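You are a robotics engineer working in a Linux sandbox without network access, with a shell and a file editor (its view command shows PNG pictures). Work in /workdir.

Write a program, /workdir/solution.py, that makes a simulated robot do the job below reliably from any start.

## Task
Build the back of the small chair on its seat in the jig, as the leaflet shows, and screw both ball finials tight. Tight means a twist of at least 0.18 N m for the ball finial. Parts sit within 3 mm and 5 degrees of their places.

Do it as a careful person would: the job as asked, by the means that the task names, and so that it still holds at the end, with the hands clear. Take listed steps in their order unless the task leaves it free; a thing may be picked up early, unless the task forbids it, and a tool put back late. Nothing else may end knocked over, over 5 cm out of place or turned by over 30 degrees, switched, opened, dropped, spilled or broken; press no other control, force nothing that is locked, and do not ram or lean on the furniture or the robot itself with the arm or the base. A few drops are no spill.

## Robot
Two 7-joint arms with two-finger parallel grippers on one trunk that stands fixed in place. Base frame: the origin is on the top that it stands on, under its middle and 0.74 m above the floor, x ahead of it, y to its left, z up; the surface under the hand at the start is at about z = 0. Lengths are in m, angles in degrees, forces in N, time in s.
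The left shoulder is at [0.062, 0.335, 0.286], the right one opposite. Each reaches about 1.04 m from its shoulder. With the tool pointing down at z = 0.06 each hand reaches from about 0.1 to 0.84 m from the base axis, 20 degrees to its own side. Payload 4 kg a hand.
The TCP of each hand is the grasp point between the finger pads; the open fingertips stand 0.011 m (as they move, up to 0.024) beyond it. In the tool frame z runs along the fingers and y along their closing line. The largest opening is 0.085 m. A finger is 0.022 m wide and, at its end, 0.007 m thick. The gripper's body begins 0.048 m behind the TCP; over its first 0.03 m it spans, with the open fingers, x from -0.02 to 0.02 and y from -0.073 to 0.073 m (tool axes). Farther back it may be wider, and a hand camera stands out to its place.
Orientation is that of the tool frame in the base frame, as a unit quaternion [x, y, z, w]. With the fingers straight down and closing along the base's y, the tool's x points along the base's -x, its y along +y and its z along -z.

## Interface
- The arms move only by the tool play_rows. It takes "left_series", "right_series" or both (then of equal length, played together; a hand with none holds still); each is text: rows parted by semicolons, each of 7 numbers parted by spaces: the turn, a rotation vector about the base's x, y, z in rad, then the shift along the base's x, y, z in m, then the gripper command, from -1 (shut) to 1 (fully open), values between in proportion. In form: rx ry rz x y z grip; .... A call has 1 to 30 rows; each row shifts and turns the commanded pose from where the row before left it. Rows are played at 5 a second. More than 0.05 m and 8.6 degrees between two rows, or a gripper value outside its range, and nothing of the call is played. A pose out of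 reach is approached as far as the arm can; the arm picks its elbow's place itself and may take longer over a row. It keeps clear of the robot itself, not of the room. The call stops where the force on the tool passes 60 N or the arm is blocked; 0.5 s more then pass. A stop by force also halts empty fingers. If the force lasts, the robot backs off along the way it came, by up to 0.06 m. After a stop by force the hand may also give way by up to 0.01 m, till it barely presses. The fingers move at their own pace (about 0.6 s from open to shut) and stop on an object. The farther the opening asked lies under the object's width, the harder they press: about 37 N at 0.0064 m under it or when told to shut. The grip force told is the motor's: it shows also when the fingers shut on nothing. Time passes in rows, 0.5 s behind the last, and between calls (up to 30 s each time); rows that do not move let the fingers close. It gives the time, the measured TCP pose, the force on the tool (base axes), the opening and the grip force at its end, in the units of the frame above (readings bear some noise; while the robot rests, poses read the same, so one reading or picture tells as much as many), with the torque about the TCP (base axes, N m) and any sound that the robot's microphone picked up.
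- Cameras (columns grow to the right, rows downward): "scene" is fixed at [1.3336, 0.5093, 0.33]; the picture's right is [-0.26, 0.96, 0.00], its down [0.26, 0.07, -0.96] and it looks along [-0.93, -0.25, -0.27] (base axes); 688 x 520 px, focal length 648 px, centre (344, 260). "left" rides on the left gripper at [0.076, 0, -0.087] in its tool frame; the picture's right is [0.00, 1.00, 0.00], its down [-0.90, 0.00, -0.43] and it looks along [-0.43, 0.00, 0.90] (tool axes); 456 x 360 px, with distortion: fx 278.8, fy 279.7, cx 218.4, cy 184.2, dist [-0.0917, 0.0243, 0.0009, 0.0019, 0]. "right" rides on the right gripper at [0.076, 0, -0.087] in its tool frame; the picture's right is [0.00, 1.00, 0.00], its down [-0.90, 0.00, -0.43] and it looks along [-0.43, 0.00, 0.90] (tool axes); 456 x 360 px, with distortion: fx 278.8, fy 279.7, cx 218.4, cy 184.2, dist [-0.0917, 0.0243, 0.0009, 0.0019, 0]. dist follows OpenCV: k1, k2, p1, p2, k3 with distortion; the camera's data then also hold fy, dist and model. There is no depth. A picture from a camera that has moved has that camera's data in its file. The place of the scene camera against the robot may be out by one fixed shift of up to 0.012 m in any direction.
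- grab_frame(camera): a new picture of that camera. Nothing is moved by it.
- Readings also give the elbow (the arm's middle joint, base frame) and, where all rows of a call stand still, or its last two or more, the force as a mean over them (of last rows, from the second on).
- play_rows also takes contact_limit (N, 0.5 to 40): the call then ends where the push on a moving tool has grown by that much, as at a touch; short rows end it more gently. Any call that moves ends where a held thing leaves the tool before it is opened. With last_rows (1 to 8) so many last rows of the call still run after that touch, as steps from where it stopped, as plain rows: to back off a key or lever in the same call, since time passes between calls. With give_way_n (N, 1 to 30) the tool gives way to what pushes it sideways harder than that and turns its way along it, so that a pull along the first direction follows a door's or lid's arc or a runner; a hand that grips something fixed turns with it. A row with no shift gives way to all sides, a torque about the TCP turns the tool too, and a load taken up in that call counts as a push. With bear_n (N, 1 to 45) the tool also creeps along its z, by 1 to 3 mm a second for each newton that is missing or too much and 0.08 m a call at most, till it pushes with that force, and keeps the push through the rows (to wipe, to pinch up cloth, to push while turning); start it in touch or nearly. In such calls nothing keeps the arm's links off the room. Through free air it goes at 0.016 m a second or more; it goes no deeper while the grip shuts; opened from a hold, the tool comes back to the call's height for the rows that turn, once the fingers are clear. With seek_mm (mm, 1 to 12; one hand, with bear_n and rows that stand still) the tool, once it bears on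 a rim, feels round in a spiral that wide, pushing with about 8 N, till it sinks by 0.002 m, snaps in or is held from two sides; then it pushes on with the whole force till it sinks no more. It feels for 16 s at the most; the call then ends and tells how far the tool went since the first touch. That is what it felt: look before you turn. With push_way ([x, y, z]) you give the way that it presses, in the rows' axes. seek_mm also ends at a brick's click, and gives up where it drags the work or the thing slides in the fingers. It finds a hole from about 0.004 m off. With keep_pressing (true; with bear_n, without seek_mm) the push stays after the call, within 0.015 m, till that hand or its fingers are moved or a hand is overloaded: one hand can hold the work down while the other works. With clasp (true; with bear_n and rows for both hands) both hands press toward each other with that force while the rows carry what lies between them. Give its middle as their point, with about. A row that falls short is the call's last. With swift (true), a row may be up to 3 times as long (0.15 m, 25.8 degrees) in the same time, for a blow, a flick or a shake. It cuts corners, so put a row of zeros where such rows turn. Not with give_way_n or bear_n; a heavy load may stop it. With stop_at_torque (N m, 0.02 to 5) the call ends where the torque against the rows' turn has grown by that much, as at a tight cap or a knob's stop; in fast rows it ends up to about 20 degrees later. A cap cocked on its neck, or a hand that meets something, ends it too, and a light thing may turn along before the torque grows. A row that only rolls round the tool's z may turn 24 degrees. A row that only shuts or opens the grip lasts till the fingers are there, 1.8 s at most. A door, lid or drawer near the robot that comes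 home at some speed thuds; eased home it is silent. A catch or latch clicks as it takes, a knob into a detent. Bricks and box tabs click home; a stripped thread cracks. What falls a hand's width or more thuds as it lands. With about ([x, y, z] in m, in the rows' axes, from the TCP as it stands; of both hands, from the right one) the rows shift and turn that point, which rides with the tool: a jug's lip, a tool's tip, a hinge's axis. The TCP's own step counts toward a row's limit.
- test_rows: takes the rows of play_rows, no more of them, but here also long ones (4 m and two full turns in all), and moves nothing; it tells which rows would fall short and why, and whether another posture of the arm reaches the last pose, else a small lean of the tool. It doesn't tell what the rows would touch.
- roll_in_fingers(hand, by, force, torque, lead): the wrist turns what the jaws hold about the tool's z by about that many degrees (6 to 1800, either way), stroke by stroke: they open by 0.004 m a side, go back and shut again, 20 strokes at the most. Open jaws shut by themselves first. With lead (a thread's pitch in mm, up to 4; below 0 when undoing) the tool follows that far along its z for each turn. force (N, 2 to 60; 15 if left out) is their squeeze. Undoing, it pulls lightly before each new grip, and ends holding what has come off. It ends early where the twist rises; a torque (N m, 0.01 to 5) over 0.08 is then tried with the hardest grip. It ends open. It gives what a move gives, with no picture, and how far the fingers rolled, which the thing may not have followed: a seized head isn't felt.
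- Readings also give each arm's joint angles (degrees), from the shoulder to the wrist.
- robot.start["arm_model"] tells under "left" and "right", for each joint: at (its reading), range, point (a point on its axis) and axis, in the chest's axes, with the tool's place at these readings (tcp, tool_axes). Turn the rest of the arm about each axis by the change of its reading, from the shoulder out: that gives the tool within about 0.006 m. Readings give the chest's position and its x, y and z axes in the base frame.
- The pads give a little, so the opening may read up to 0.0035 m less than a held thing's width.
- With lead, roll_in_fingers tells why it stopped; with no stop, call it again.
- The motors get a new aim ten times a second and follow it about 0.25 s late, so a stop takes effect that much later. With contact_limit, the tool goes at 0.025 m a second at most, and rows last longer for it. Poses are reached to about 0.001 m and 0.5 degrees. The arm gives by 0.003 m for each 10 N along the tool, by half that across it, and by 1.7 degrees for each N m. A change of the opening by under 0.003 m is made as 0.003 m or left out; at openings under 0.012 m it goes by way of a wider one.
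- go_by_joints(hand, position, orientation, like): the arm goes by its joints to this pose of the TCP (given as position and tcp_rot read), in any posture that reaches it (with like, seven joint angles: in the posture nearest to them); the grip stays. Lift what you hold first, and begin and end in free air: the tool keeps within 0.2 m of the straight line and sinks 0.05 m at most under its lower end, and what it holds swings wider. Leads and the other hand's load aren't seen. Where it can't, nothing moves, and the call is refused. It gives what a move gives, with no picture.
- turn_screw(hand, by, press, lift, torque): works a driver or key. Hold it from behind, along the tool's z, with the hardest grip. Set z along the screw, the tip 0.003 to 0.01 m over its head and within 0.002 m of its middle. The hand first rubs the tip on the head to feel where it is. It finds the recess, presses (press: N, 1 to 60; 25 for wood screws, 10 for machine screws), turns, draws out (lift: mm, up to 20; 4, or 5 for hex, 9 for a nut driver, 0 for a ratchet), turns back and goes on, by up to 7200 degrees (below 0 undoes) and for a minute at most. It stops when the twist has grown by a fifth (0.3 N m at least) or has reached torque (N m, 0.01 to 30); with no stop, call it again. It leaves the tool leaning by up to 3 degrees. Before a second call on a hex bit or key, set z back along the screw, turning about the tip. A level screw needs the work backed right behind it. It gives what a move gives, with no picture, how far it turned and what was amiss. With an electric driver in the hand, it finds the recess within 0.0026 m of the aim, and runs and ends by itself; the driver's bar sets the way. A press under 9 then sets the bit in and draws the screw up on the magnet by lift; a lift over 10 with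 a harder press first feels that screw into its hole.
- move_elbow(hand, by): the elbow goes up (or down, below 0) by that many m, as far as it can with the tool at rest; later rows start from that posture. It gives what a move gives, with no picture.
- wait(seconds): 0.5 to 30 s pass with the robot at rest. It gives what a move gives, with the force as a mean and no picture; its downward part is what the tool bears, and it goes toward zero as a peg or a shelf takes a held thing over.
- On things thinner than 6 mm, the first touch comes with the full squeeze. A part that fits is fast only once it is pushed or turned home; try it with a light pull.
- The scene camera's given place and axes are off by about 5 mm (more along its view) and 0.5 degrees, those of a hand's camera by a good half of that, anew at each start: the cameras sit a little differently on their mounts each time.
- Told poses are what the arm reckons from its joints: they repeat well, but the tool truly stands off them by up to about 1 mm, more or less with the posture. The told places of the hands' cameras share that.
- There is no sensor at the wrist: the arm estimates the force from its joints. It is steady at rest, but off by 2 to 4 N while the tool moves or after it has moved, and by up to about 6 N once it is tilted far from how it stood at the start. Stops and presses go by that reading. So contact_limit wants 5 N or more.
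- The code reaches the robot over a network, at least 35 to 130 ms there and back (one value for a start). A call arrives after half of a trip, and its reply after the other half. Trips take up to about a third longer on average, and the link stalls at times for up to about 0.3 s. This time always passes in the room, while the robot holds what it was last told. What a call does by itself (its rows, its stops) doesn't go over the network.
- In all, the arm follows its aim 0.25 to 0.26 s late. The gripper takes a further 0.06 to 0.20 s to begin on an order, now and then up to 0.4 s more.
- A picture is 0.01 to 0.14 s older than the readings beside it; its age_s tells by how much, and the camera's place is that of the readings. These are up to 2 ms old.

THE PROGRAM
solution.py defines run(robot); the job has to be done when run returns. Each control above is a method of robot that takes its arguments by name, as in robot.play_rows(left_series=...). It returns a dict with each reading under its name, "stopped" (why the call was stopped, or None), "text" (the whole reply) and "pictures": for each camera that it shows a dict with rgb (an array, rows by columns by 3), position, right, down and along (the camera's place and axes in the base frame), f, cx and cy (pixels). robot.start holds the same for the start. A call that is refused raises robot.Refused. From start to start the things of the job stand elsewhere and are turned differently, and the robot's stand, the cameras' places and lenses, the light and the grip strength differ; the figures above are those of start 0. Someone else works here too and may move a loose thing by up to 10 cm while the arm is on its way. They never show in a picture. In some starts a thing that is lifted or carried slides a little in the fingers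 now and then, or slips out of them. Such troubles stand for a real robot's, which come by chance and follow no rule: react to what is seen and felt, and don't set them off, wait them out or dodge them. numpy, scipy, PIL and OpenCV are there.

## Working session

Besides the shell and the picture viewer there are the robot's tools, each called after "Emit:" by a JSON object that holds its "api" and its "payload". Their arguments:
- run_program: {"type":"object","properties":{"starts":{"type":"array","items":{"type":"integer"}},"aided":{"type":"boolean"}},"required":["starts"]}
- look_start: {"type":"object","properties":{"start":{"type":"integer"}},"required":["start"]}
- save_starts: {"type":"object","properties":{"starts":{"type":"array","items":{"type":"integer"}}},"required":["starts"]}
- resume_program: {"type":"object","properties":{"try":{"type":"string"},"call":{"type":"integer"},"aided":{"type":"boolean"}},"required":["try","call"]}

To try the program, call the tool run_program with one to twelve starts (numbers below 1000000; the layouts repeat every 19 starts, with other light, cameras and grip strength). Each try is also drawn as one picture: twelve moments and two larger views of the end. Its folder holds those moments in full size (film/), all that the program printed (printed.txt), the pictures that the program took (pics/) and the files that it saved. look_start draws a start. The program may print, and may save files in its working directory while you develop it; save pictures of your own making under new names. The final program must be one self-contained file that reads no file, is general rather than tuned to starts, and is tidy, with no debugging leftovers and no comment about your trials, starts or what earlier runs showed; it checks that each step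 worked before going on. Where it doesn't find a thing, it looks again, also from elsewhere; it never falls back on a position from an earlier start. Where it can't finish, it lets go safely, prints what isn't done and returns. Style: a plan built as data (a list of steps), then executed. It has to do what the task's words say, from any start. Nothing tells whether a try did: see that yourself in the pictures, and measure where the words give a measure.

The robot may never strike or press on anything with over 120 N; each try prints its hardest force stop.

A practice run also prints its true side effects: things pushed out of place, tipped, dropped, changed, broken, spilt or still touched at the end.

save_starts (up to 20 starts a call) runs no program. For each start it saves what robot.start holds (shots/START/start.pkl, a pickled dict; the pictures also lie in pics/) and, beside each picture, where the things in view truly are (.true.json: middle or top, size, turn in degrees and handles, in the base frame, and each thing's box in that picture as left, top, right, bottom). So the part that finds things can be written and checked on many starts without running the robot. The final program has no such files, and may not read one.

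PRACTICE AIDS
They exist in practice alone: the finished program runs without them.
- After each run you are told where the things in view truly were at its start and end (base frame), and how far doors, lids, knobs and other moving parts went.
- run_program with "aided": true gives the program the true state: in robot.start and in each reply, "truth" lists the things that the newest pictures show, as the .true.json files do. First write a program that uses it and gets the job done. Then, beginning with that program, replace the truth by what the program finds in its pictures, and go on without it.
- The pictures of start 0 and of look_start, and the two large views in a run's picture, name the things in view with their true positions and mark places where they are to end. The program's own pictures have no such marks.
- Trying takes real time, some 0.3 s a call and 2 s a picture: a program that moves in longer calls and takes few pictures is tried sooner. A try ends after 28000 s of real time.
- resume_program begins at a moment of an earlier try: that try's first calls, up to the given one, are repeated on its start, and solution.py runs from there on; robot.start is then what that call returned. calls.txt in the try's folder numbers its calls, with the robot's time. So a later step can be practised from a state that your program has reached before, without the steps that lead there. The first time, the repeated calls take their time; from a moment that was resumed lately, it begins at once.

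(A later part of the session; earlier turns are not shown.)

```bash
cd /workdir; wc -l src/*.py; cat src/00_head.py src/10_solid.py src/20_kit.py
```

```text
  109 src/00_head.py
  102 src/10_solid.py
  127 src/20_kit.py
  178 src/30_sight.py
  255 src/40_hand.py
  111 src/50_find.py
  135 src/60_grasp.py
  580 src/70_cell.py
   45 src/80_plan.py
 1642 total
"""Build the back of the small chair on its seat and screw both ball finials tight.

The left hand does the work. The right hand watches what it holds from the side, and helps to
turn over a rail that has fallen. Only the shapes of the kit are known beforehand: every place is
found by fitting their outlines to the pictures. Lengths are in m, angles in degrees, poses are
4 x 4 matrices in the base frame.
"""
import itertools
import math
from collections import namedtuple
from contextlib import contextmanager
from functools import lru_cache

import cv2
import numpy as np
from scipy import ndimage
from scipy.spatial import ConvexHull
from scipy.spatial.transform import Rotation

MM = 0.001
X, Y, Z = np.eye(3)


class Setback(Exception):
    """Something did not go as meant; the step may be tried again."""


# ---------------------------------------------------------------------------------- poses

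def shift(x=0.0, y=0.0, z=0.0):
    pose = np.eye(4)
    pose[:3, 3] = x, y, z
    return pose


def turn(axis, degrees=None):
    """A turn about an axis; without degrees, the axis is a rotation vector in rad."""
    vector = np.array(axis, float) * (1.0 if degrees is None else math.radians(degrees))
    pose = np.eye(4)
    pose[:3, :3] = cv2.Rodrigues(vector)[0]
    return pose


def frame(x, z, origin):
    """The pose with this z axis, and with its x axis as near to x as can be."""
    z = unit(z)
    y = unit(np.cross(z, x))
    pose = shift(*origin)
    pose[:3, :3] = np.column_stack([np.cross(y, z), y, z])
    return pose


def unit(vectors):
    vectors = np.asarray(vectors, float)
    return vectors / (np.linalg.norm(vectors, axis=-1, keepdims=True) + 1e-12)


def inverse(pose):
    back = np.eye(4)
    back[:3, :3] = pose[:3, :3].T
    back[:3, 3] = -pose[:3, :3].T @ pose[:3, 3]
    return back


def carry(pose, points):
    return np.asarray(points, float) @ pose[:3, :3].T + pose[:3, 3]


def turn_between(start, end):
    """The rotation vector (base axes, rad) that leads from one pose to another."""
    return Rotation.from_matrix(end[:3, :3] @ start[:3, :3].T).as_rotvec()


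def apart(first, second):
    """Distance and angle between two poses."""
    return (np.linalg.norm(first[:3, 3] - second[:3, 3]),
            math.degrees(np.linalg.norm(turn_between(first, second))))


def heading(degrees):
    return np.array([math.cos(math.radians(degrees)), math.sin(math.radians(degrees)), 0.0])


def azimuth(vector):
    return math.degrees(math.atan2(vector[1], vector[0]))


def raised(poses, height):
    poses = np.array(poses)
    poses[..., 2, 3] += height
    return poses


def between(start, end, step=0.04, angle=8.0, windings=0, least=1):
    """Poses on the straight way to end, with so many extra turns about their own z."""
    swing = unit(np.cross(start[:3, 2], end[:3, 2])) * math.acos(np.clip(start[:3, 2] @ end[:3, 2], -1, 1))
    left = inverse(turn(swing) @ start) @ end
    roll = math.atan2(left[1, 0], left[0, 0]) + windings * math.tau
    way = end[:3, 3] - start[:3, 3]
    count = max(least, math.ceil(np.linalg.norm(way) / step),
                math.ceil(math.degrees(math.hypot(roll, np.linalg.norm(swing))) / angle))
    poses = []
    for share in np.arange(1, count + 1) / count:
        pose = turn(swing * share) @ start @ turn(roll * share * Z)
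        pose[:3, 3] = start[:3, 3] + share * way
        poses.append(pose)
    return poses


# --------------------------------------------------------------------------------- shapes

class Solid:
    """A union of convex pieces, each given by its corners in mm, with the rims of its holes."""

    def __init__(self, pieces, holes=(), spacing=5.0):
        self.pieces = [np.asarray(piece, float) * MM for piece in pieces]
        self.spacing = spacing * MM
        planes, edges = [], []
        for corners in self.pieces:
            hull = ConvexHull(corners)
            planes.append(np.unique(hull.equations.round(6), axis=0))
            for face, (triangle, beside) in enumerate(zip(hull.simplices, hull.neighbors)):
                for corner, other in enumerate(beside):
                    normals = hull.equations[[face, other], :3]
                    if other > face and normals[0] @ normals[1] < 0.9999:
                        edges.append((*corners[np.delete(triangle, corner)], *normals))
        self.planes = np.vstack(planes)
        self.first_plane = np.cumsum([0] + [len(group) for group in planes[:-1]])
        self.corners = np.vstack(self.pieces)
        self.low, self.high = self.corners.min(0), self.corners.max(0)
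        self.middle = (self.low + self.high) / 2
        self.edges = self._sample(edges)
        self.rims = self._sample([(rim[i - 1] * MM, rim[i] * MM, facing, facing)
                                  for rim, facing in holes for i in range(len(rim))])
        points = np.vstack([self.corners, self.edges[:, 0]])
        cells = np.round(points / (0.7 * self.spacing))
        self.skin = points[np.unique(cells, axis=0, return_index=True)[1]]

    def _sample(self, edges):
        """Rows of (point, direction, the normals of the two faces) along the edges."""
        rows = []
        for start, end, *normals in edges:
            count = max(1, round(np.linalg.norm(end - start) / self.spacing))
            rows += [(start + (end - start) * (i + 0.5) / count, unit(end - start), *normals)
                     for i in range(count)]
        return np.array(rows, float).reshape(-1, 4, 3)

    def within(self, points, margin):
        """Which of these points lie within margin of the solid."""
        near = ((points > self.low - margin) & (points < self.high + margin)).all(1)
        heights = points[near] @ self.planes[:, :3].T + self.planes[:, 3]
        near[near] = (np.maximum.reduceat(heights, self.first_plane, axis=1) < margin).any(1)
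        return near

    def depth(self, eye, rays):
        """How many of its own lengths each ray from the eye runs before it meets the solid."""
        depths = np.full(len(rays), np.inf)
        with np.errstate(divide="ignore", invalid="ignore"):
            slabs = np.sort([(self.low - eye) / rays, (self.high - eye) / rays], axis=0)
            near = slabs[0].max(1) <= slabs[1].min(1)
            slope = rays[near] @ self.planes[:, :3].T
            reach = -(self.planes[:, :3] @ eye + self.planes[:, 3]) / slope
        enter = np.maximum.reduceat(np.where(slope < 0, reach, -np.inf), self.first_plane, axis=1)
        leave = np.minimum.reduceat(np.where(slope >= 0, reach, np.inf), self.first_plane, axis=1)
        depths[near] = np.where((enter < leave) & (enter > 0), enter, np.inf).min(1)
        return depths


class Room:
    """Things to keep clear of, each a solid with its pose."""

    def __init__(self, things):
        self.things = [(solid, inverse(pose), carry(pose, solid.skin)) for solid, pose in things]
        self.lows = np.array([carry(pose, solid.corners).min(0) for solid, pose in things])
        self.highs = np.array([carry(pose, solid.corners).max(0) for solid, pose in things])

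    def clear(self, solid, pose, margin):
        corners = carry(pose, solid.corners)
        close = (self.lows < corners.max(0) + margin) & (self.highs > corners.min(0) - margin)
        back = inverse(pose)
        return not any(other.within(carry(into_other @ pose, solid.skin), margin).any()
                       or solid.within(carry(back, skin), margin).any()
                       for other, into_other, skin in itertools.compress(self.things, close.all(1)))


def box(xs, ys, zs):
    return list(itertools.product(xs, ys, zs))


def ring(radius, z, x=0.0, sides=20):
    angles = (np.arange(sides) + 0.5) * math.tau / sides
    radius *= 2 / (1 + math.cos(math.pi / sides))
    return np.column_stack([x + radius * np.cos(angles), radius * np.sin(angles), np.full(sides, z)])


def turned(*profile, sides=20):
    """A convex piece that is round about z, from (height, radius) pairs."""
    return np.vstack([ring(radius, z, sides=sides) for z, radius in profile])


def board(thickness, *profile):
    """A convex piece of a flat board in the x-z plane, from (height, half width) pairs."""
    return [corner for z, half in profile
            for corner in box((-half, half), (-thickness / 2, thickness / 2), (z,))]


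def slot(x, y, length, width, z):
    return np.array([(x + i * length / 2, y + j * width / 2, z)
                     for i, j in ((-1, -1), (1, -1), (1, 1), (-1, 1))])


def hole(diameter, x, z, y=0.0):
    return ring(diameter / 2, z, x, sides=12) + (0, y, 0)


def place(x, y, z):
    return shift(x * MM, y * MM, z * MM)


def half_turns(count):
    return [turn(Z, 360 * i / count) for i in range(count)]


# A grip: a point on the part's middle line (mm), the closing line, the width there (mm), a cost.
Grip = namedtuple("Grip", "point across width cost")


class Kind:
    """A kind of part. Its z points up in the chair, from its foot; symmetry counts its like turns."""

    def __init__(self, name, solid, symmetry, grips):
        self.name, self.solid, self.grips = name, solid, [Grip(*grip) for grip in grips]
        self.alike = half_turns(symmetry)
        self.round = symmetry > 4
        self.size = solid.high - solid.low
        self.axis = np.eye(3)[np.argmax(self.size)]
        self.ends = solid.middle + np.outer((-0.5, 0.5), self.size * self.axis)
        faces = ConvexHull(solid.corners - solid.middle).equations
        plumb = -faces[:, :3] * faces[:, 3:]
        self.beds = faces[(plumb @ faces[:, :3].T + faces[:, 3]).max(1) < 1e-5, :3]  # the sides it can lie on


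POST = Kind("post", Solid([
    box((-7, 7), (-7, 7), (0, 18)),
    box((-12, 12), (-12, 12), (18, 52)),
    turned((52, 9), (193, 8)), turned((193, 6), (220, 6), (222, 4.5)),
    turned((222, 2.5), (233, 2.5), sides=8)], spacing=3), 4,
    [((0, 0, 38), X, 24, 0)] + [((0, 0, z), across, 17, 2) for z in (75, 110, 150) for across in (X, unit(X + Y))])

SPINDLE = Kind("spindle", Solid([
    turned((0, 3.5), (2, 5), (12, 5)), turned((12, 7.5), (18, 7.5), (23, 6)),
    turned((23, 6), (29, 7), (47, 8.5), (100, 6)), turned((100, 6), (132, 6)),
    turned((132, 4.5), (139, 4.5), (143, 2.5))], spacing=2.5), 24,
    [((0, 0, 116), X, 12, 0), ((0, 0, 85), X, 14, 1.5), ((0, 0, 47), X, 17, 2), ((0, 0, 15), X, 15, 3)])

SPLAT = Kind("splat", Solid([
    board(8, (0, 18.5), (2, 20), (12, 20)), board(8, (12, 24), (16, 24), (25, 15.5)),
    board(8, (25, 15.5), (35, 14)), board(8, (35, 14), (60, 24.5), (78, 28), (97, 24), (110, 13)),
    board(8, (110, 13), (119, 13)), board(8, (119, 13), (127.5, 20), (131, 20)),
    board(8, (131, 15), (139, 15), (143, 12))], spacing=3), 2,
    [((0, 0, 111), Y, 8, 0), ((0, 0, 78), Y, 8, 1), ((0, 0, 78), X, 56, 1),
     ((0, 0, 129), X, 40, 2), ((0, 0, 14), X, 48, 3)])

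RAIL = Kind("lower rail", Solid(
    [box((-145, 145), (-15, 15), (0, 20))],
    [(hole(18.8, x, z), facing) for x in (-125, 125) for z, facing in ((20, Z), (0, -Z))]
    + [(hole(10.6, x, 20), Z) for x in (-88, -52, 52, 88)] + [(slot(0, 0, 40.8, 8.8, 20), Z)],
    spacing=4), 2,
    [((x, 0, 10), across, width, abs(x) / 30) for x in (0, -35, 35, -70, 70)
     for across, width in ((Y, 30), (Z, 20))])

CREST = Kind("crest rail", Solid(
    [box((-148, 148), (-11, 11), (0, 30)),
     [(x, y, 46 - 16 * (x / 98) ** 2) for x in range(-98, 99, 14) for y in (-11, 11)]],
    [(hole(12.8, x, z), facing) for x in (-125, 125) for z, facing in ((30, Z), (0, -Z))],
    spacing=4), 2,
    [((x, 0, 24), Y, 22, abs(x) / 30) for x in (0, -35, 35, -70, 70)] + [((0, 0, 23), Z, 46, 0)])

FINIAL = Kind("finial", Solid([
    turned((0, 10), (5, 10), (8, 7.3)), turned((8, 7.3), (14, 7.3)),
    turned(*[(24 - 13.6 * math.cos(a), 13.6 * math.sin(a)) for a in np.linspace(0.55, 2.95, 9)])],
    spacing=2), 24,
    [((0, 0, 24), X, 27, 0), ((0, 0, 19), Z, 37.5, 6)])

# The jig with the seat in it. Its x runs along the chair's back, its y from the front to the back.
SEAT_TOP = 37
SEAT = [(side * x, y, z) for side in (-1, 1) for z in (12, SEAT_TOP) for x, y in
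        [(146, 120), (150, 116)]
        + [(90 + 60 * math.cos(a), -60 - 60 * math.sin(a)) for a in np.linspace(0, math.pi / 2, 7)]]
MORTISES = [(slot(x, 95, 14.6, 14.6, SEAT_TOP), Z) for x in (-125, 125)]
JIG = Solid([box((-175, 175), (-145, 145), (0, 12)), SEAT]
            + [box((side * 150.5, side * 170.5), (-60, 100), (12, 24)) for side in (-1, 1)]
            + [box((-80, 80), (side * 120.5, side * 140.5), (12, 24)) for side in (-1, 1)],
            MORTISES, spacing=6)

RACK = Solid([box((-90, 90), (-95, 95), (0, 24))], spacing=4)
RACK_HOLES = ([(POST, place(x, 65, 6)) for x in (-35, 35)]
              + [(SPINDLE, place(x, 0, 12)) for x in (-66, -22, 22, 66)] + [(SPLAT, place(0, -70, 12))])

LEAFLET = Solid([box((-210, 210), (-96, -93), (0,)) + box((-210, 210), (44, 47), (265,)),
                 box((-210, 210), (-93, 96), (0, 2)),
                 box((-150, 150), (-90, 90), (2,)) + box((-150, 150), (10,), (200,))], spacing=8)
TABLE = Solid([box((-2000, 2000), (-2000, 2000), (-50, 0))], spacing=4000)
COLUMN = Solid([turned((0, 48), (350, 48), sides=10)], spacing=15)  # the foot of an arm
MAST, ROUND_MAST = (Solid([turned((0, radius), (900, radius), sides=10) + (-30, -15, 0)], spacing=15)
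                    for radius in (35, 50))
UNKNOWN = Solid([box((-2000, 2000), (-2000, 2000), (0, 270))], spacing=4000)  # before the first look


# Points on the edges of the open pads in the tool frame, and the ways from their dark to their bright sides.
PAD_EDGES = np.hstack([np.array([np.linspace(start, end, 14)[1:-1] * MM, [way] * 12]) * (1, side, 1)
                       for side in (-1, 1) for start, end, way in (
                           ((10.7, 43.9, 11), (10.7, 43.9, -25.9), Y), ((10.7, 43.9, -25.9), (10.7, 48.9, -25.9), Z),
                           ((10.7, 42.6, 11), (-10.7, 42.6, 11), Z), ((-10.7, 42.6, 11), (-10.7, 42.6, -18), -X))])


def fingertip(width):
    """How far the fingertips stand beyond the TCP at this opening, both in mm."""
    return 24 - 13 * (max(width - 20, 0) / 65) ** 2


@lru_cache(maxsize=None)
def gripper(width):
    """A hand up to its wrist in the tool frame, at this opening in mm."""
    half, tip = width / 2, fingertip(width)
    finger = [box((-11, 11), (half, half + 7), (tip - 37, tip)),
              box((-13.5, 13.5), (half + 4, half + 12), (tip - 37, tip - 6))
              + box((-13.5, 13.5), (half + 22,), (tip - 32,)),
              box((-20, 20), (half + 4, half + 30), (tip - 39,))
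              + box((-20, 20), (8,), (-55,)) + box((-20, 20), (8, 62 + width / 8), (-70, -92))]
    pieces = [np.multiply(piece, (1, side, 1)) for piece in finger for side in (-1, 1)]
    return Solid(pieces + [box((-20, 20), (-30, 30), (-48,)) + box((-36, 36), (-38, 38), (-95,)),
                           box((-54, 0), (-19, 19), (-120, -80)),
                           box((30, 98), (-23, 23), (-118, -78)),
                           box((0, 84), (-46, 46), (-170, -133)),
                           turned((-355, 48), (-135, 48), (-100, 40), sides=10)], spacing=7)
```

```bash
cd /workdir; cat src/30_sight.py src/40_hand.py
```

```text
# ---------------------------------------------------------------------------------- sight

CAMERA = frame(Y, (-0.43, 0, 0.903), (0.076, 0, -0.0865))  # in the tool frame


class Mount:
    """A hand camera's faults: how far it sits from its told place, in its own axes, and its colour cast."""

    def __init__(self):
        self.error, self.cast, self.dusk = np.zeros(6), 0.0, 0.0


def small_move(six):
    return shift(*six[:3]) @ turn(six[3:])


def covered(eye, points, things):
    """Which points are hidden from the eye by these things."""
    hidden = np.zeros(len(points), bool)
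    for solid, pose in things:
        hidden |= solid.depth(carry(inverse(pose), eye), (points - eye) @ pose[:3, :3]) < 0.995
    return hidden


class View:
    """A picture, freed of its distortion, with the hands as they stood when it was taken."""

    def __init__(self, picture, mount, tool, hands):
        self.lens = np.array([[picture["f"], 0, picture["cx"]],
                              [0, picture.get("fy", picture["f"]), picture["cy"]], [0, 0, 1.0]])
        self.height, self.width = picture["rgb"].shape[:2]
        source = cv2.initUndistortRectifyMap(self.lens, np.array(picture.get("dist", [0.0] * 5), float),
                                             None, self.lens, (self.width, self.height), cv2.CV_32FC1)
        self.rgb = cv2.remap(np.asarray(picture["rgb"], np.uint8), *source, cv2.INTER_CUBIC,
                             borderMode=cv2.BORDER_REPLICATE)
        red, green, blue = cv2.split(cv2.GaussianBlur(self.rgb.astype(np.float32), (0, 0), 0.7))
        self.warmth = (red - blue) / (red + blue + 20)
        self.light = np.log((red + green + blue) / 3 + 10)
        self.told = frame(picture["right"], picture["along"], carry(tool, CAMERA[:3, 3]))
        self.mount, self.hands = mount, hands

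    @property
    def pose(self):
        return self.told @ small_move(self.mount.error)

    @property
    def wood(self):
        return self.warmth > self.mount.cast + 0.085

    @property
    def blue(self):
        return self.warmth < self.mount.cast - 0.08

    @property
    def white(self):
        return ~self.wood & ~self.blue & (self.light > self.mount.dusk)

    def project(self, points):
        """Pixels of points, and whether they lie in the picture."""
        seen = carry(inverse(self.pose), points) @ self.lens.T
        pixels = seen[..., :2] / np.maximum(seen[..., 2:], 0.01)
        inside = (pixels > 3).all(-1) & (pixels < (self.width - 4, self.height - 4)).all(-1)
        return pixels, inside & (seen[..., 2] > 0.02)

    def mask(self, things, grow=0):
        """Where these things stand in the picture."""
        mask = np.zeros((self.height, self.width), np.uint8)
        for solid, pose in things:
            for piece in solid.pieces:
                corners = carry(pose, piece)
                if carry(inverse(self.pose), corners)[:, 2].min() > 0.01:
                    outline = cv2.convexHull(np.round(self.project(corners)[0]).astype(np.int32))
                    cv2.fillConvexPoly(mask, outline, 1)
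        return cv2.dilate(mask, np.ones((2 * grow + 1,) * 2, np.uint8)) > 0

    def contour(self, solid, pose, others):
        """The visible points of a solid's outline and rims, with their outward ways in the picture."""
        eye = carry(inverse(pose), self.pose[:3, 3])
        facing = np.einsum("nij,nj->ni", solid.edges[:, 2:], eye - solid.edges[:, 0]) > 0
        edges = solid.edges[facing[:, 0] != facing[:, 1]]
        rays = edges[:, 0] - eye
        out = unit(np.cross(edges[:, 1], rays))
        out *= np.sign((out * (edges[:, 2] + edges[:, 3])).sum(1, keepdims=True))
        free = solid.depth(eye, rays + 0.3 * MM * out) > 1 + 4 * MM / np.linalg.norm(rays, axis=1)
        rims = solid.rims[(solid.rims[:, 2] * unit(eye - solid.rims[:, 0])).sum(1) > 0.5]
        rims = rims[solid.depth(eye, rims[:, 0] - eye) > 0.99]
        points = np.vstack([edges[free, 0], rims[:, 0]])
        along = np.vstack([edges[free, 1], rims[:, 1]])
        out = np.vstack([out[free], np.cross(rims[:, 2], rims[:, 1])])
        pixels, inside = self.project(carry(pose, points))
        tangent = self.project(carry(pose, points + MM * along))[0] - pixels
        normals = unit(tangent) @ [[0, 1], [-1, 0]]
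        outward = self.project(carry(pose, points + MM * out))[0] - pixels
        normals *= np.sign((normals * outward).sum(1, keepdims=True))
        keep = inside & ~covered(self.pose[:3, 3], carry(pose, points), [*others, *self.hands])
        return points[keep], pixels[keep], normals[keep]

    def edges_near(self, pixels, normals, reach):
        """For each pixel: how far along its normal the likeliest edge lies, and how sharp that is."""
        steps = np.arange(-reach - 1, reach + 1.01, 0.5)
        spots = (pixels[:, None] + steps[:, None] * normals[:, None]).astype(np.float32)
        sideways = (normals @ [[0, 1], [-1, 0]])[:, None].astype(np.float32)
        slopes = []
        for image in (self.warmth, self.light):
            profile = sum(cv2.remap(image, spots + side * sideways, None, cv2.INTER_CUBIC,
                                    borderMode=cv2.BORDER_REPLICATE) for side in (-1, 0, 1)) / 3
            slopes.append(profile[:, 2:] - profile[:, :-2])
        sharp = np.maximum(-slopes[0], 0) + 0.3 * np.abs(slopes[1])
        before, here, after = sharp[:, :-2], sharp[:, 1:-1], sharp[:, 2:]
        steps = steps[2:-2]
        peaks = here * ((here >= before) & (here > after))
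        best = np.argmax(peaks * np.exp(-(steps / reach) ** 2), axis=1)
        pick = np.arange(len(best)), best
        bend = np.minimum(before[pick] - 2 * here[pick] + after[pick], -1e-6)
        return steps[best] + np.clip(0.25 * (before[pick] - after[pick]) / bend, -0.5, 0.5), peaks[pick]


Fit = namedtuple("Fit", "pose quality count")


def fit(views, solid, start, slack, others=(), about=None, reaches=(6, 4, 3, 2, 2), aim=False):
    """Move a solid till its outline lies on the edges in all views.

    slack tells how far it may be off (three lengths in mm, three angles) in the frame about.
    With aim, the turn of the views' camera on its mount is fitted along with it.
    """
    about = start @ shift(*solid.middle) if about is None else about
    local = inverse(about) @ start
    mount = views[0].mount
    sigma = np.r_[np.multiply(slack[:3], MM), np.radians(slack[3:]), [0.005 * aim] * 3] + 1e-7
    move, errors, sharpness = np.zeros(6), [], []
    for reach in reaches:
        matches = []
        for view in views:
            points, pixels, normals = view.contour(solid, about @ small_move(move) @ local, others)
            if len(points):
                offsets, sharp = view.edges_near(pixels, normals, reach)
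                lines = np.column_stack([normals, -(normals * pixels).sum(1) - offsets]) @ view.lens
                matches.append((view, carry(local, points), lines, sharp))
        if not matches:
            return Fit(start, 0.0, 0)
        for _ in range(3):
            stiffness = np.diag(sigma ** -2)
            pull = stiffness @ np.r_[move, mount.error[3:] * aim]
            errors, sharpness = [], []
            for view, points, lines, sharp in matches:
                into_camera = inverse(view.pose) @ about
                moved = carry(small_move(move), points)
                seen = carry(into_camera, moved)
                error = (lines * seen).sum(1) / seen[:, 2]
                by_camera = lines / seen[:, 2:]
                by_solid = by_camera @ into_camera[:3, :3]
                slope = np.hstack([by_solid, np.cross(moved - move[:3], by_solid), -np.cross(seen, by_camera)])
                weight = np.minimum(sharp / 0.06, 1) ** 2 / (1 + (error / (0.3 * reach)) ** 2) ** 2
                stiffness += slope.T @ (slope * weight[:, None])
                pull += slope.T @ (weight * error)
                errors.append(error)
                sharpness.append(sharp)
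            step = np.linalg.solve(stiffness, pull)
            move -= step[:6]
            mount.error[3:] -= step[6:] * aim
    errors, sharpness = np.concatenate(errors), np.concatenate(sharpness)
    quality = np.mean(np.exp(-(errors / 1.2) ** 2) * np.clip(sharpness / 0.025, 0, 1))
    return Fit(about @ small_move(move) @ local, float(quality), len(errors))


def calibrate(views, jig, slack):
    """Learn how a camera sits: its place from its open fingers, its turn from the jig, which is fitted too."""
    last, light = views[-1], np.mean([view.light for view in views], axis=0)
    tool = last.told @ inverse(CAMERA)
    for step in (1.5 * MM, 0.3 * MM, 0.1 * MM):
        offsets = step * np.array(box(*[range(-8, 9)] * 3))
        sides = carry(tool, [PAD_EDGES[0] + side * max(0.7 * step, 0.45 * MM) * PAD_EDGES[1] for side in (-1, 1)])
        dark, bright = (cv2.remap(light, last.project(side - offsets[:, None] @ last.pose[:3, :3].T)[0].astype(np.float32),
                                  None, cv2.INTER_LINEAR, borderMode=cv2.BORDER_REPLICATE) for side in sides)
        last.mount.error[:3] += offsets[np.argmax(np.tanh((bright - dark) / 0.3).mean(1))]
        found = fit(views, JIG, jig, slack, reaches=(9, 6, 4, 3, 2, 2), aim=True)
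    return found
# ---------------------------------------------------------------------------------- hands

OPEN = 85
SAG = 0.03  # how far a part may slide down in the fingers without touching anything on its way
PITCH = 1.0  # of the studs' thread, in mm
FIRM, PROOF = 0.3, 0.2  # the twist that a finial is given, and the one that it is then tried with, in N m


class Hand:
    """An arm with its gripper and its camera. Openings are in mm."""

    def __init__(self, robot, readings, side):
        self.robot, self.readings, self.side = robot, readings, side
        model = robot.start["arm_model"][side]
        _, shoulder, _, elbow, _, wrist, _ = np.array(model["point"])
        self.shoulder = shoulder + robot.start["chest position"]
        self.upper, self.fore, self.length = np.linalg.norm(
            np.diff([shoulder, elbow, wrist, model["tcp"]], axis=0), axis=1)
        self.stretch = self.upper + self.fore - 0.008
        self.senses = np.sign([model["axis"][0][2], np.dot(model["axis"][6], model["tool_axes"][2])])
        self.aim, self.opening = self.pose, OPEN
        self.mount = Mount()
        self.load = None

    def read(self, name):
        return np.array(self.readings[f"{self.side}_{name}"], float)

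    @property
    def pose(self):
        return shift(*self.read("position")) @ turn(Rotation.from_quat(self.read("tcp_rot")).as_rotvec())

    @property
    def width(self):
        return float(self.read("width")) / MM

    @property
    def solid(self):
        return gripper(round(self.width))

    def wrist(self, poses):
        return poses[..., :3, 3] - self.length * poses[..., :3, 2] - self.shoulder

    def wrist_angles(self, poses):
        """With the elbow up: how far the forearm is rolled, the wrist bent and the tool twisted."""
        wrist = self.wrist(poses)
        span = np.linalg.norm(wrist, axis=-1, keepdims=True)
        side = unit(np.cross(Z, wrist))
        ahead = np.minimum((self.upper ** 2 - self.fore ** 2 + span ** 2) / (2 * span), self.upper)
        elbow = ahead * unit(wrist) + np.sqrt(self.upper ** 2 - ahead ** 2) * np.cross(unit(wrist), side)
        forearm = unit(wrist - elbow)
        hinge = unit(np.cross(forearm, poses[..., :3, 2]))
        return np.degrees([np.arccos(np.clip((hinge * side).sum(-1), -1, 1)),
                           np.arccos(np.clip((forearm * poses[..., :3, 2]).sum(-1), -1, 1)),
                           np.arctan2(-(hinge * poses[..., :3, 0]).sum(-1), -(hinge * poses[..., :3, 1]).sum(-1))])

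    def ease(self, poses, twist_limit=168):
        """How far inside its limits the arm is at these poses, in degrees or mm; below 0 out of reach."""
        wrist = self.wrist(poses)
        span, out = np.linalg.norm(wrist, axis=-1), np.linalg.norm(wrist[..., :2], axis=-1)
        roll, bend, twist = self.wrist_angles(poses)
        return np.min([(self.stretch - span) / MM, (span - 0.26) / MM, (out - 0.14) / MM,
                       130 - roll, 110 - bend, bend - 12, twist_limit - np.abs(twist)], axis=0)

    def lifted(self, pose, level):
        """The pose raised toward this height, as far as the arm reaches."""
        heights = np.linspace(0, max(level - pose[2, 3], 0), 40)
        return raised(pose, heights[self.ease(raised([pose] * 40, heights), 180) >= 0].max(initial=0))

    def aloft(self, pose, level):
        """The pose raised to this height, with the tool more upright if the arm doesn't get there otherwise."""
        for share in (0, 0.2, 0.4):
            righted = turn(np.cross(pose[:3, 2], -Z) * share) @ pose
            righted[:3, 3] = pose[:3, 3]
            righted = self.lifted(righted, level)
            if righted[2, 3] > level - 0.01:
                return righted
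        return self.lifted(pose, level)

    def unwound(self, path):
        """Whether the last joint stays in its range on this way."""
        twists = np.degrees(np.unwrap(np.radians(self.wrist_angles(np.array([self.aim, *path]))[2])))
        twists += 360 * round((self.senses[1] * self.read("joint angles")[6] - twists[0]) / 360)
        return np.abs(twists).max() < max(174, abs(twists[0]) + 5) and abs(twists[-1]) < 180

    def series(self, poses):
        rows = [(*turn_between(start, end), *(end - start)[:3, 3], 2 * self.opening / OPEN - 1)
                for start, end in zip([self.aim, *poses], poses)]
        return {f"{self.side}_series": "; ".join(" ".join(f"{v:.6f}" for v in row) for row in rows)}

    def reaches(self, path):
        sparse = path[::-math.ceil(len(path) / 30)][::-1]
        return f"{self.side} hand would fall short" not in self.robot.test_rows(**self.series(sparse))

    def call(self, control, **arguments):
        reply = getattr(self.robot, control)(**arguments)
        self.readings.update(reply)
        return reply

    def agree(self):
        """Bring the reckoned aim as near to the measured pose as the arm follows it."""
        pose = self.pose
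        aim = turn(np.clip(turn_between(pose, self.aim), -0.007, 0.007)) @ pose
        aim[:3, 3] = np.clip(self.aim[:3, 3], pose[:3, 3] - 0.8 * MM, pose[:3, 3] + 0.8 * MM)
        self.aim = aim

    def play(self, poses, **options):
        """Go through these poses, one a row. Tells why the robot stopped, if it did."""
        stopped = None
        for first in range(0, len(poses), 30):
            stopped = self.call("play_rows", **self.series(poses[first:first + 30]), **options)["stopped"]
            self.aim = poses[first:first + 30][-1]
            if stopped:
                break
        self.agree()
        if self.load and self.width < 3:
            name = self.load.kind.name
            self.load.lose()
            self.jaws(12)
            raise Setback(f"the {name} slipped out of the fingers")
        return stopped

    def follow(self, path):
        stopped = self.play(path)
        if not stopped and 2.5 * MM < apart(self.pose, path[-1])[0] < 15 * MM:
            stopped = self.play(between(self.aim, path[-1]))
        distance, angle = apart(self.pose, path[-1])
        if stopped or distance > 5 * MM or angle > 3:
            raise Setback(f"the {self.side} hand did not arrive: {stopped or 'out of reach'}")

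    def move(self, goal, step=0.04):
        self.follow(between(self.aim, goal, step))

    def feel(self, goal, force, step=0.005):
        """Go gently toward the goal. Tells whether something was met on the way."""
        return bool(self.play(between(self.aim, goal, step), contact_limit=force))

    def seek(self):
        """Feel round on a rim till the load sinks into its hole, and push it home."""
        self.call("play_rows", **self.series([self.aim] * 2), bear_n=10, seek_mm=5, push_way=[0, 0, -1])
        self.aim = self.pose

    def settle(self, goal, point):
        """Work off what is left of the miss at a point of the tool; the arm takes whole mm."""
        for attempt in range(4):
            spin = turn_between(self.pose, goal)
            spin *= (np.abs(spin) > 0.006) * (attempt == 0)
            miss = carry(goal, point) - carry(self.pose, point)
            step = np.round(miss / (1.15 * MM)) * MM * (not spin.any())
            if not (spin.any() or step.any()):
                break
            aim = turn(spin) @ self.aim
            aim[:3, 3] = self.aim[:3, 3] + step
            self.play(between(self.aim, aim))

    def jaws(self, opening):
        if opening != self.opening:
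            self.opening = opening
            self.call("play_rows", **self.series([self.aim]))

    def screw(self):
        """Roll what stands between the fingers tight. Tells whether it then bears the proof twist."""
        for _ in range(5):
            reply = self.call("roll_in_fingers", hand=self.side, by=1800, force=15, lead=PITCH, torque=FIRM)
            self.aim = self.pose
            if reply["stopped"]:
                break
        self.jaws(0)
        return bool(self.play(between(self.aim, self.aim @ turn(Z, 24), angle=1.5), stop_at_torque=PROOF))

    def passes(self, room, poses, margin, sag=0.0):
        """Whether the hand, and its load even if that has slid down by sag, stay clear of the room."""
        return all(room.clear(self.solid, pose, margin) and (not self.load or not sag or all(
            room.clear(self.load.kind.solid, raised(pose @ self.load.local, -drop), margin)
            for drop in (0, sag))) for pose in poses)

    def sweep(self, start, end, windings, curved):
        """Poses on the way from one to the other, straight or in an arc round the shoulder."""
        def swing(degrees):
            return shift(*self.shoulder) @ turn(Z, degrees) @ shift(*-self.shoulder)

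        arc = curved * (azimuth(end[:3, 3] - self.shoulder) - azimuth(start[:3, 3] - self.shoulder))
        poses = between(start, swing(-arc) @ end, 0.02, 4.0, windings, 1 + int(abs(arc) / 2))
        return [swing(arc * (i + 1) / len(poses)) @ pose for i, pose in enumerate(poses)]

    def ways(self, goal, room, leave, come):
        """Free ways to the goal, the lowest first: up, across and down, with these shifts at the corners."""
        start, step = self.aim, 0.024 if self.load else 0.048
        for level in np.arange(min(start[2, 3], goal[2, 3]), 0.6, 0.03):
            up, down = self.lifted(start, level), self.lifted(goal, level)
            first = between(up, self.aloft(leave @ up, level), 0.02)
            last = between(down, self.aloft(come @ down, level), 0.02)[::-1]
            if not (self.passes(room, [last[0], first[-1]], 12 * MM, SAG)
                    and self.passes(room, [*last, *first], 5 * MM, SAG)):
                continue
            for curved, windings in itertools.product((True, False), (0, 1, -1)):
                across = self.sweep(first[-1], last[0], windings, curved)
                if not self.unwound(across) or not (curved or self.ease(np.array(across), 180).min() > 0):
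                    continue
                across = [self.lifted(pose, level) for pose in across]
                if self.passes(room, across, 12 * MM, SAG):
                    stops = [up, first[-1], *(across[:-1] if self.load else across[1:-1:2]), last[0], down]
                    path = [pose for leg in zip(stops, stops[1:]) if max(apart(*leg)) > 1e-4
                            for pose in between(*leg, step, 8.4)]
                    yield [*between(start, up, step), up, *path, down, *between(down, goal, step)]
                    break

    def go(self, goal, room, doglegs=False):
        """Take the first free way that the arm can follow. Tells whether there was one."""
        distance, angle = apart(self.pose, goal)
        if distance < 2 * MM and angle < 1:
            return True
        ways = itertools.islice(self.ways(goal, room, shift(), shift()), 3)
        if doglegs:
            legs = [shift(*0.12 * heading(bearing)) for bearing in range(0, 360, 30)]
            ways = (way for ends in [(shift(), leg) for leg in legs] + [(leg, shift()) for leg in legs]
                    for way in itertools.islice(self.ways(goal, room, *ends), 1))
        way = next(filter(self.reaches, ways), None)
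        if way:
            self.follow(way)
        return bool(way)

    def home(self, bearing):
        return shift(*self.shoulder[:2], 0.44) @ turn(Z, bearing) @ shift(0.38) @ turn(X, 180)

    def unwind(self, room):
        """Go up high, and there by the joints to the posture with the elbow up."""
        bearing = np.clip(azimuth(self.wrist(self.aim)), -55, 55)
        home = self.home(bearing)
        if not self.go(home, room):
            self.play(between(self.aim, self.lifted(self.aim, 0.44)))
        self.call("go_by_joints", hand=self.side, position=home[:3, 3].tolist(),
                  orientation=Rotation.from_matrix(home[:3, :3]).as_quat().tolist(),
                  like=[float(self.senses[0] * bearing), 10, 0, 70, 0, 100, 0])
        self.aim = home
        self.agree()

    def viewpoints(self, points, distance, room, things, earlier):
        """Poses from which the camera sees these points, and not as the earlier views did; the best first."""
        middle, options = points.mean(0), []
        sight = unit((-0.26, 0, 0.97))
        for bearing, tilt in itertools.product(range(0, 360, 30), (20, 0, -20, -45, -65)):
            pose = turn(Z, bearing) @ turn(Y, 180 - tilt)
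            pose[:3, 3] = middle - pose[:3, :3] @ (CAMERA[:3, 3] + distance * sight)
            if self.ease(pose) < 3 or not self.passes(room, [pose], 25 * MM):
                continue
            eye = pose @ CAMERA
            seen = carry(inverse(eye), points)
            across, down = (seen[:, :2] / seen[:, 2:]).T
            shown = (abs(across) < 0.72) & (down > -0.6) & ((down < 0.14) | (abs(across) < 0.25))
            shown &= ~covered(eye[:3, 3], points, things)
            fresh = min([np.linalg.norm(unit(middle - eye[:3, 3]) - unit(middle - view.pose[:3, 3]))
                         for view in earlier] + [0.9])
            score = 2 * shown.mean() + fresh - apart(self.aim, pose)[1] / 900 - abs(tilt) / 400
            options.append((score, pose))
        return [pose for _, pose in sorted(options, key=lambda option: -option[0])]
```

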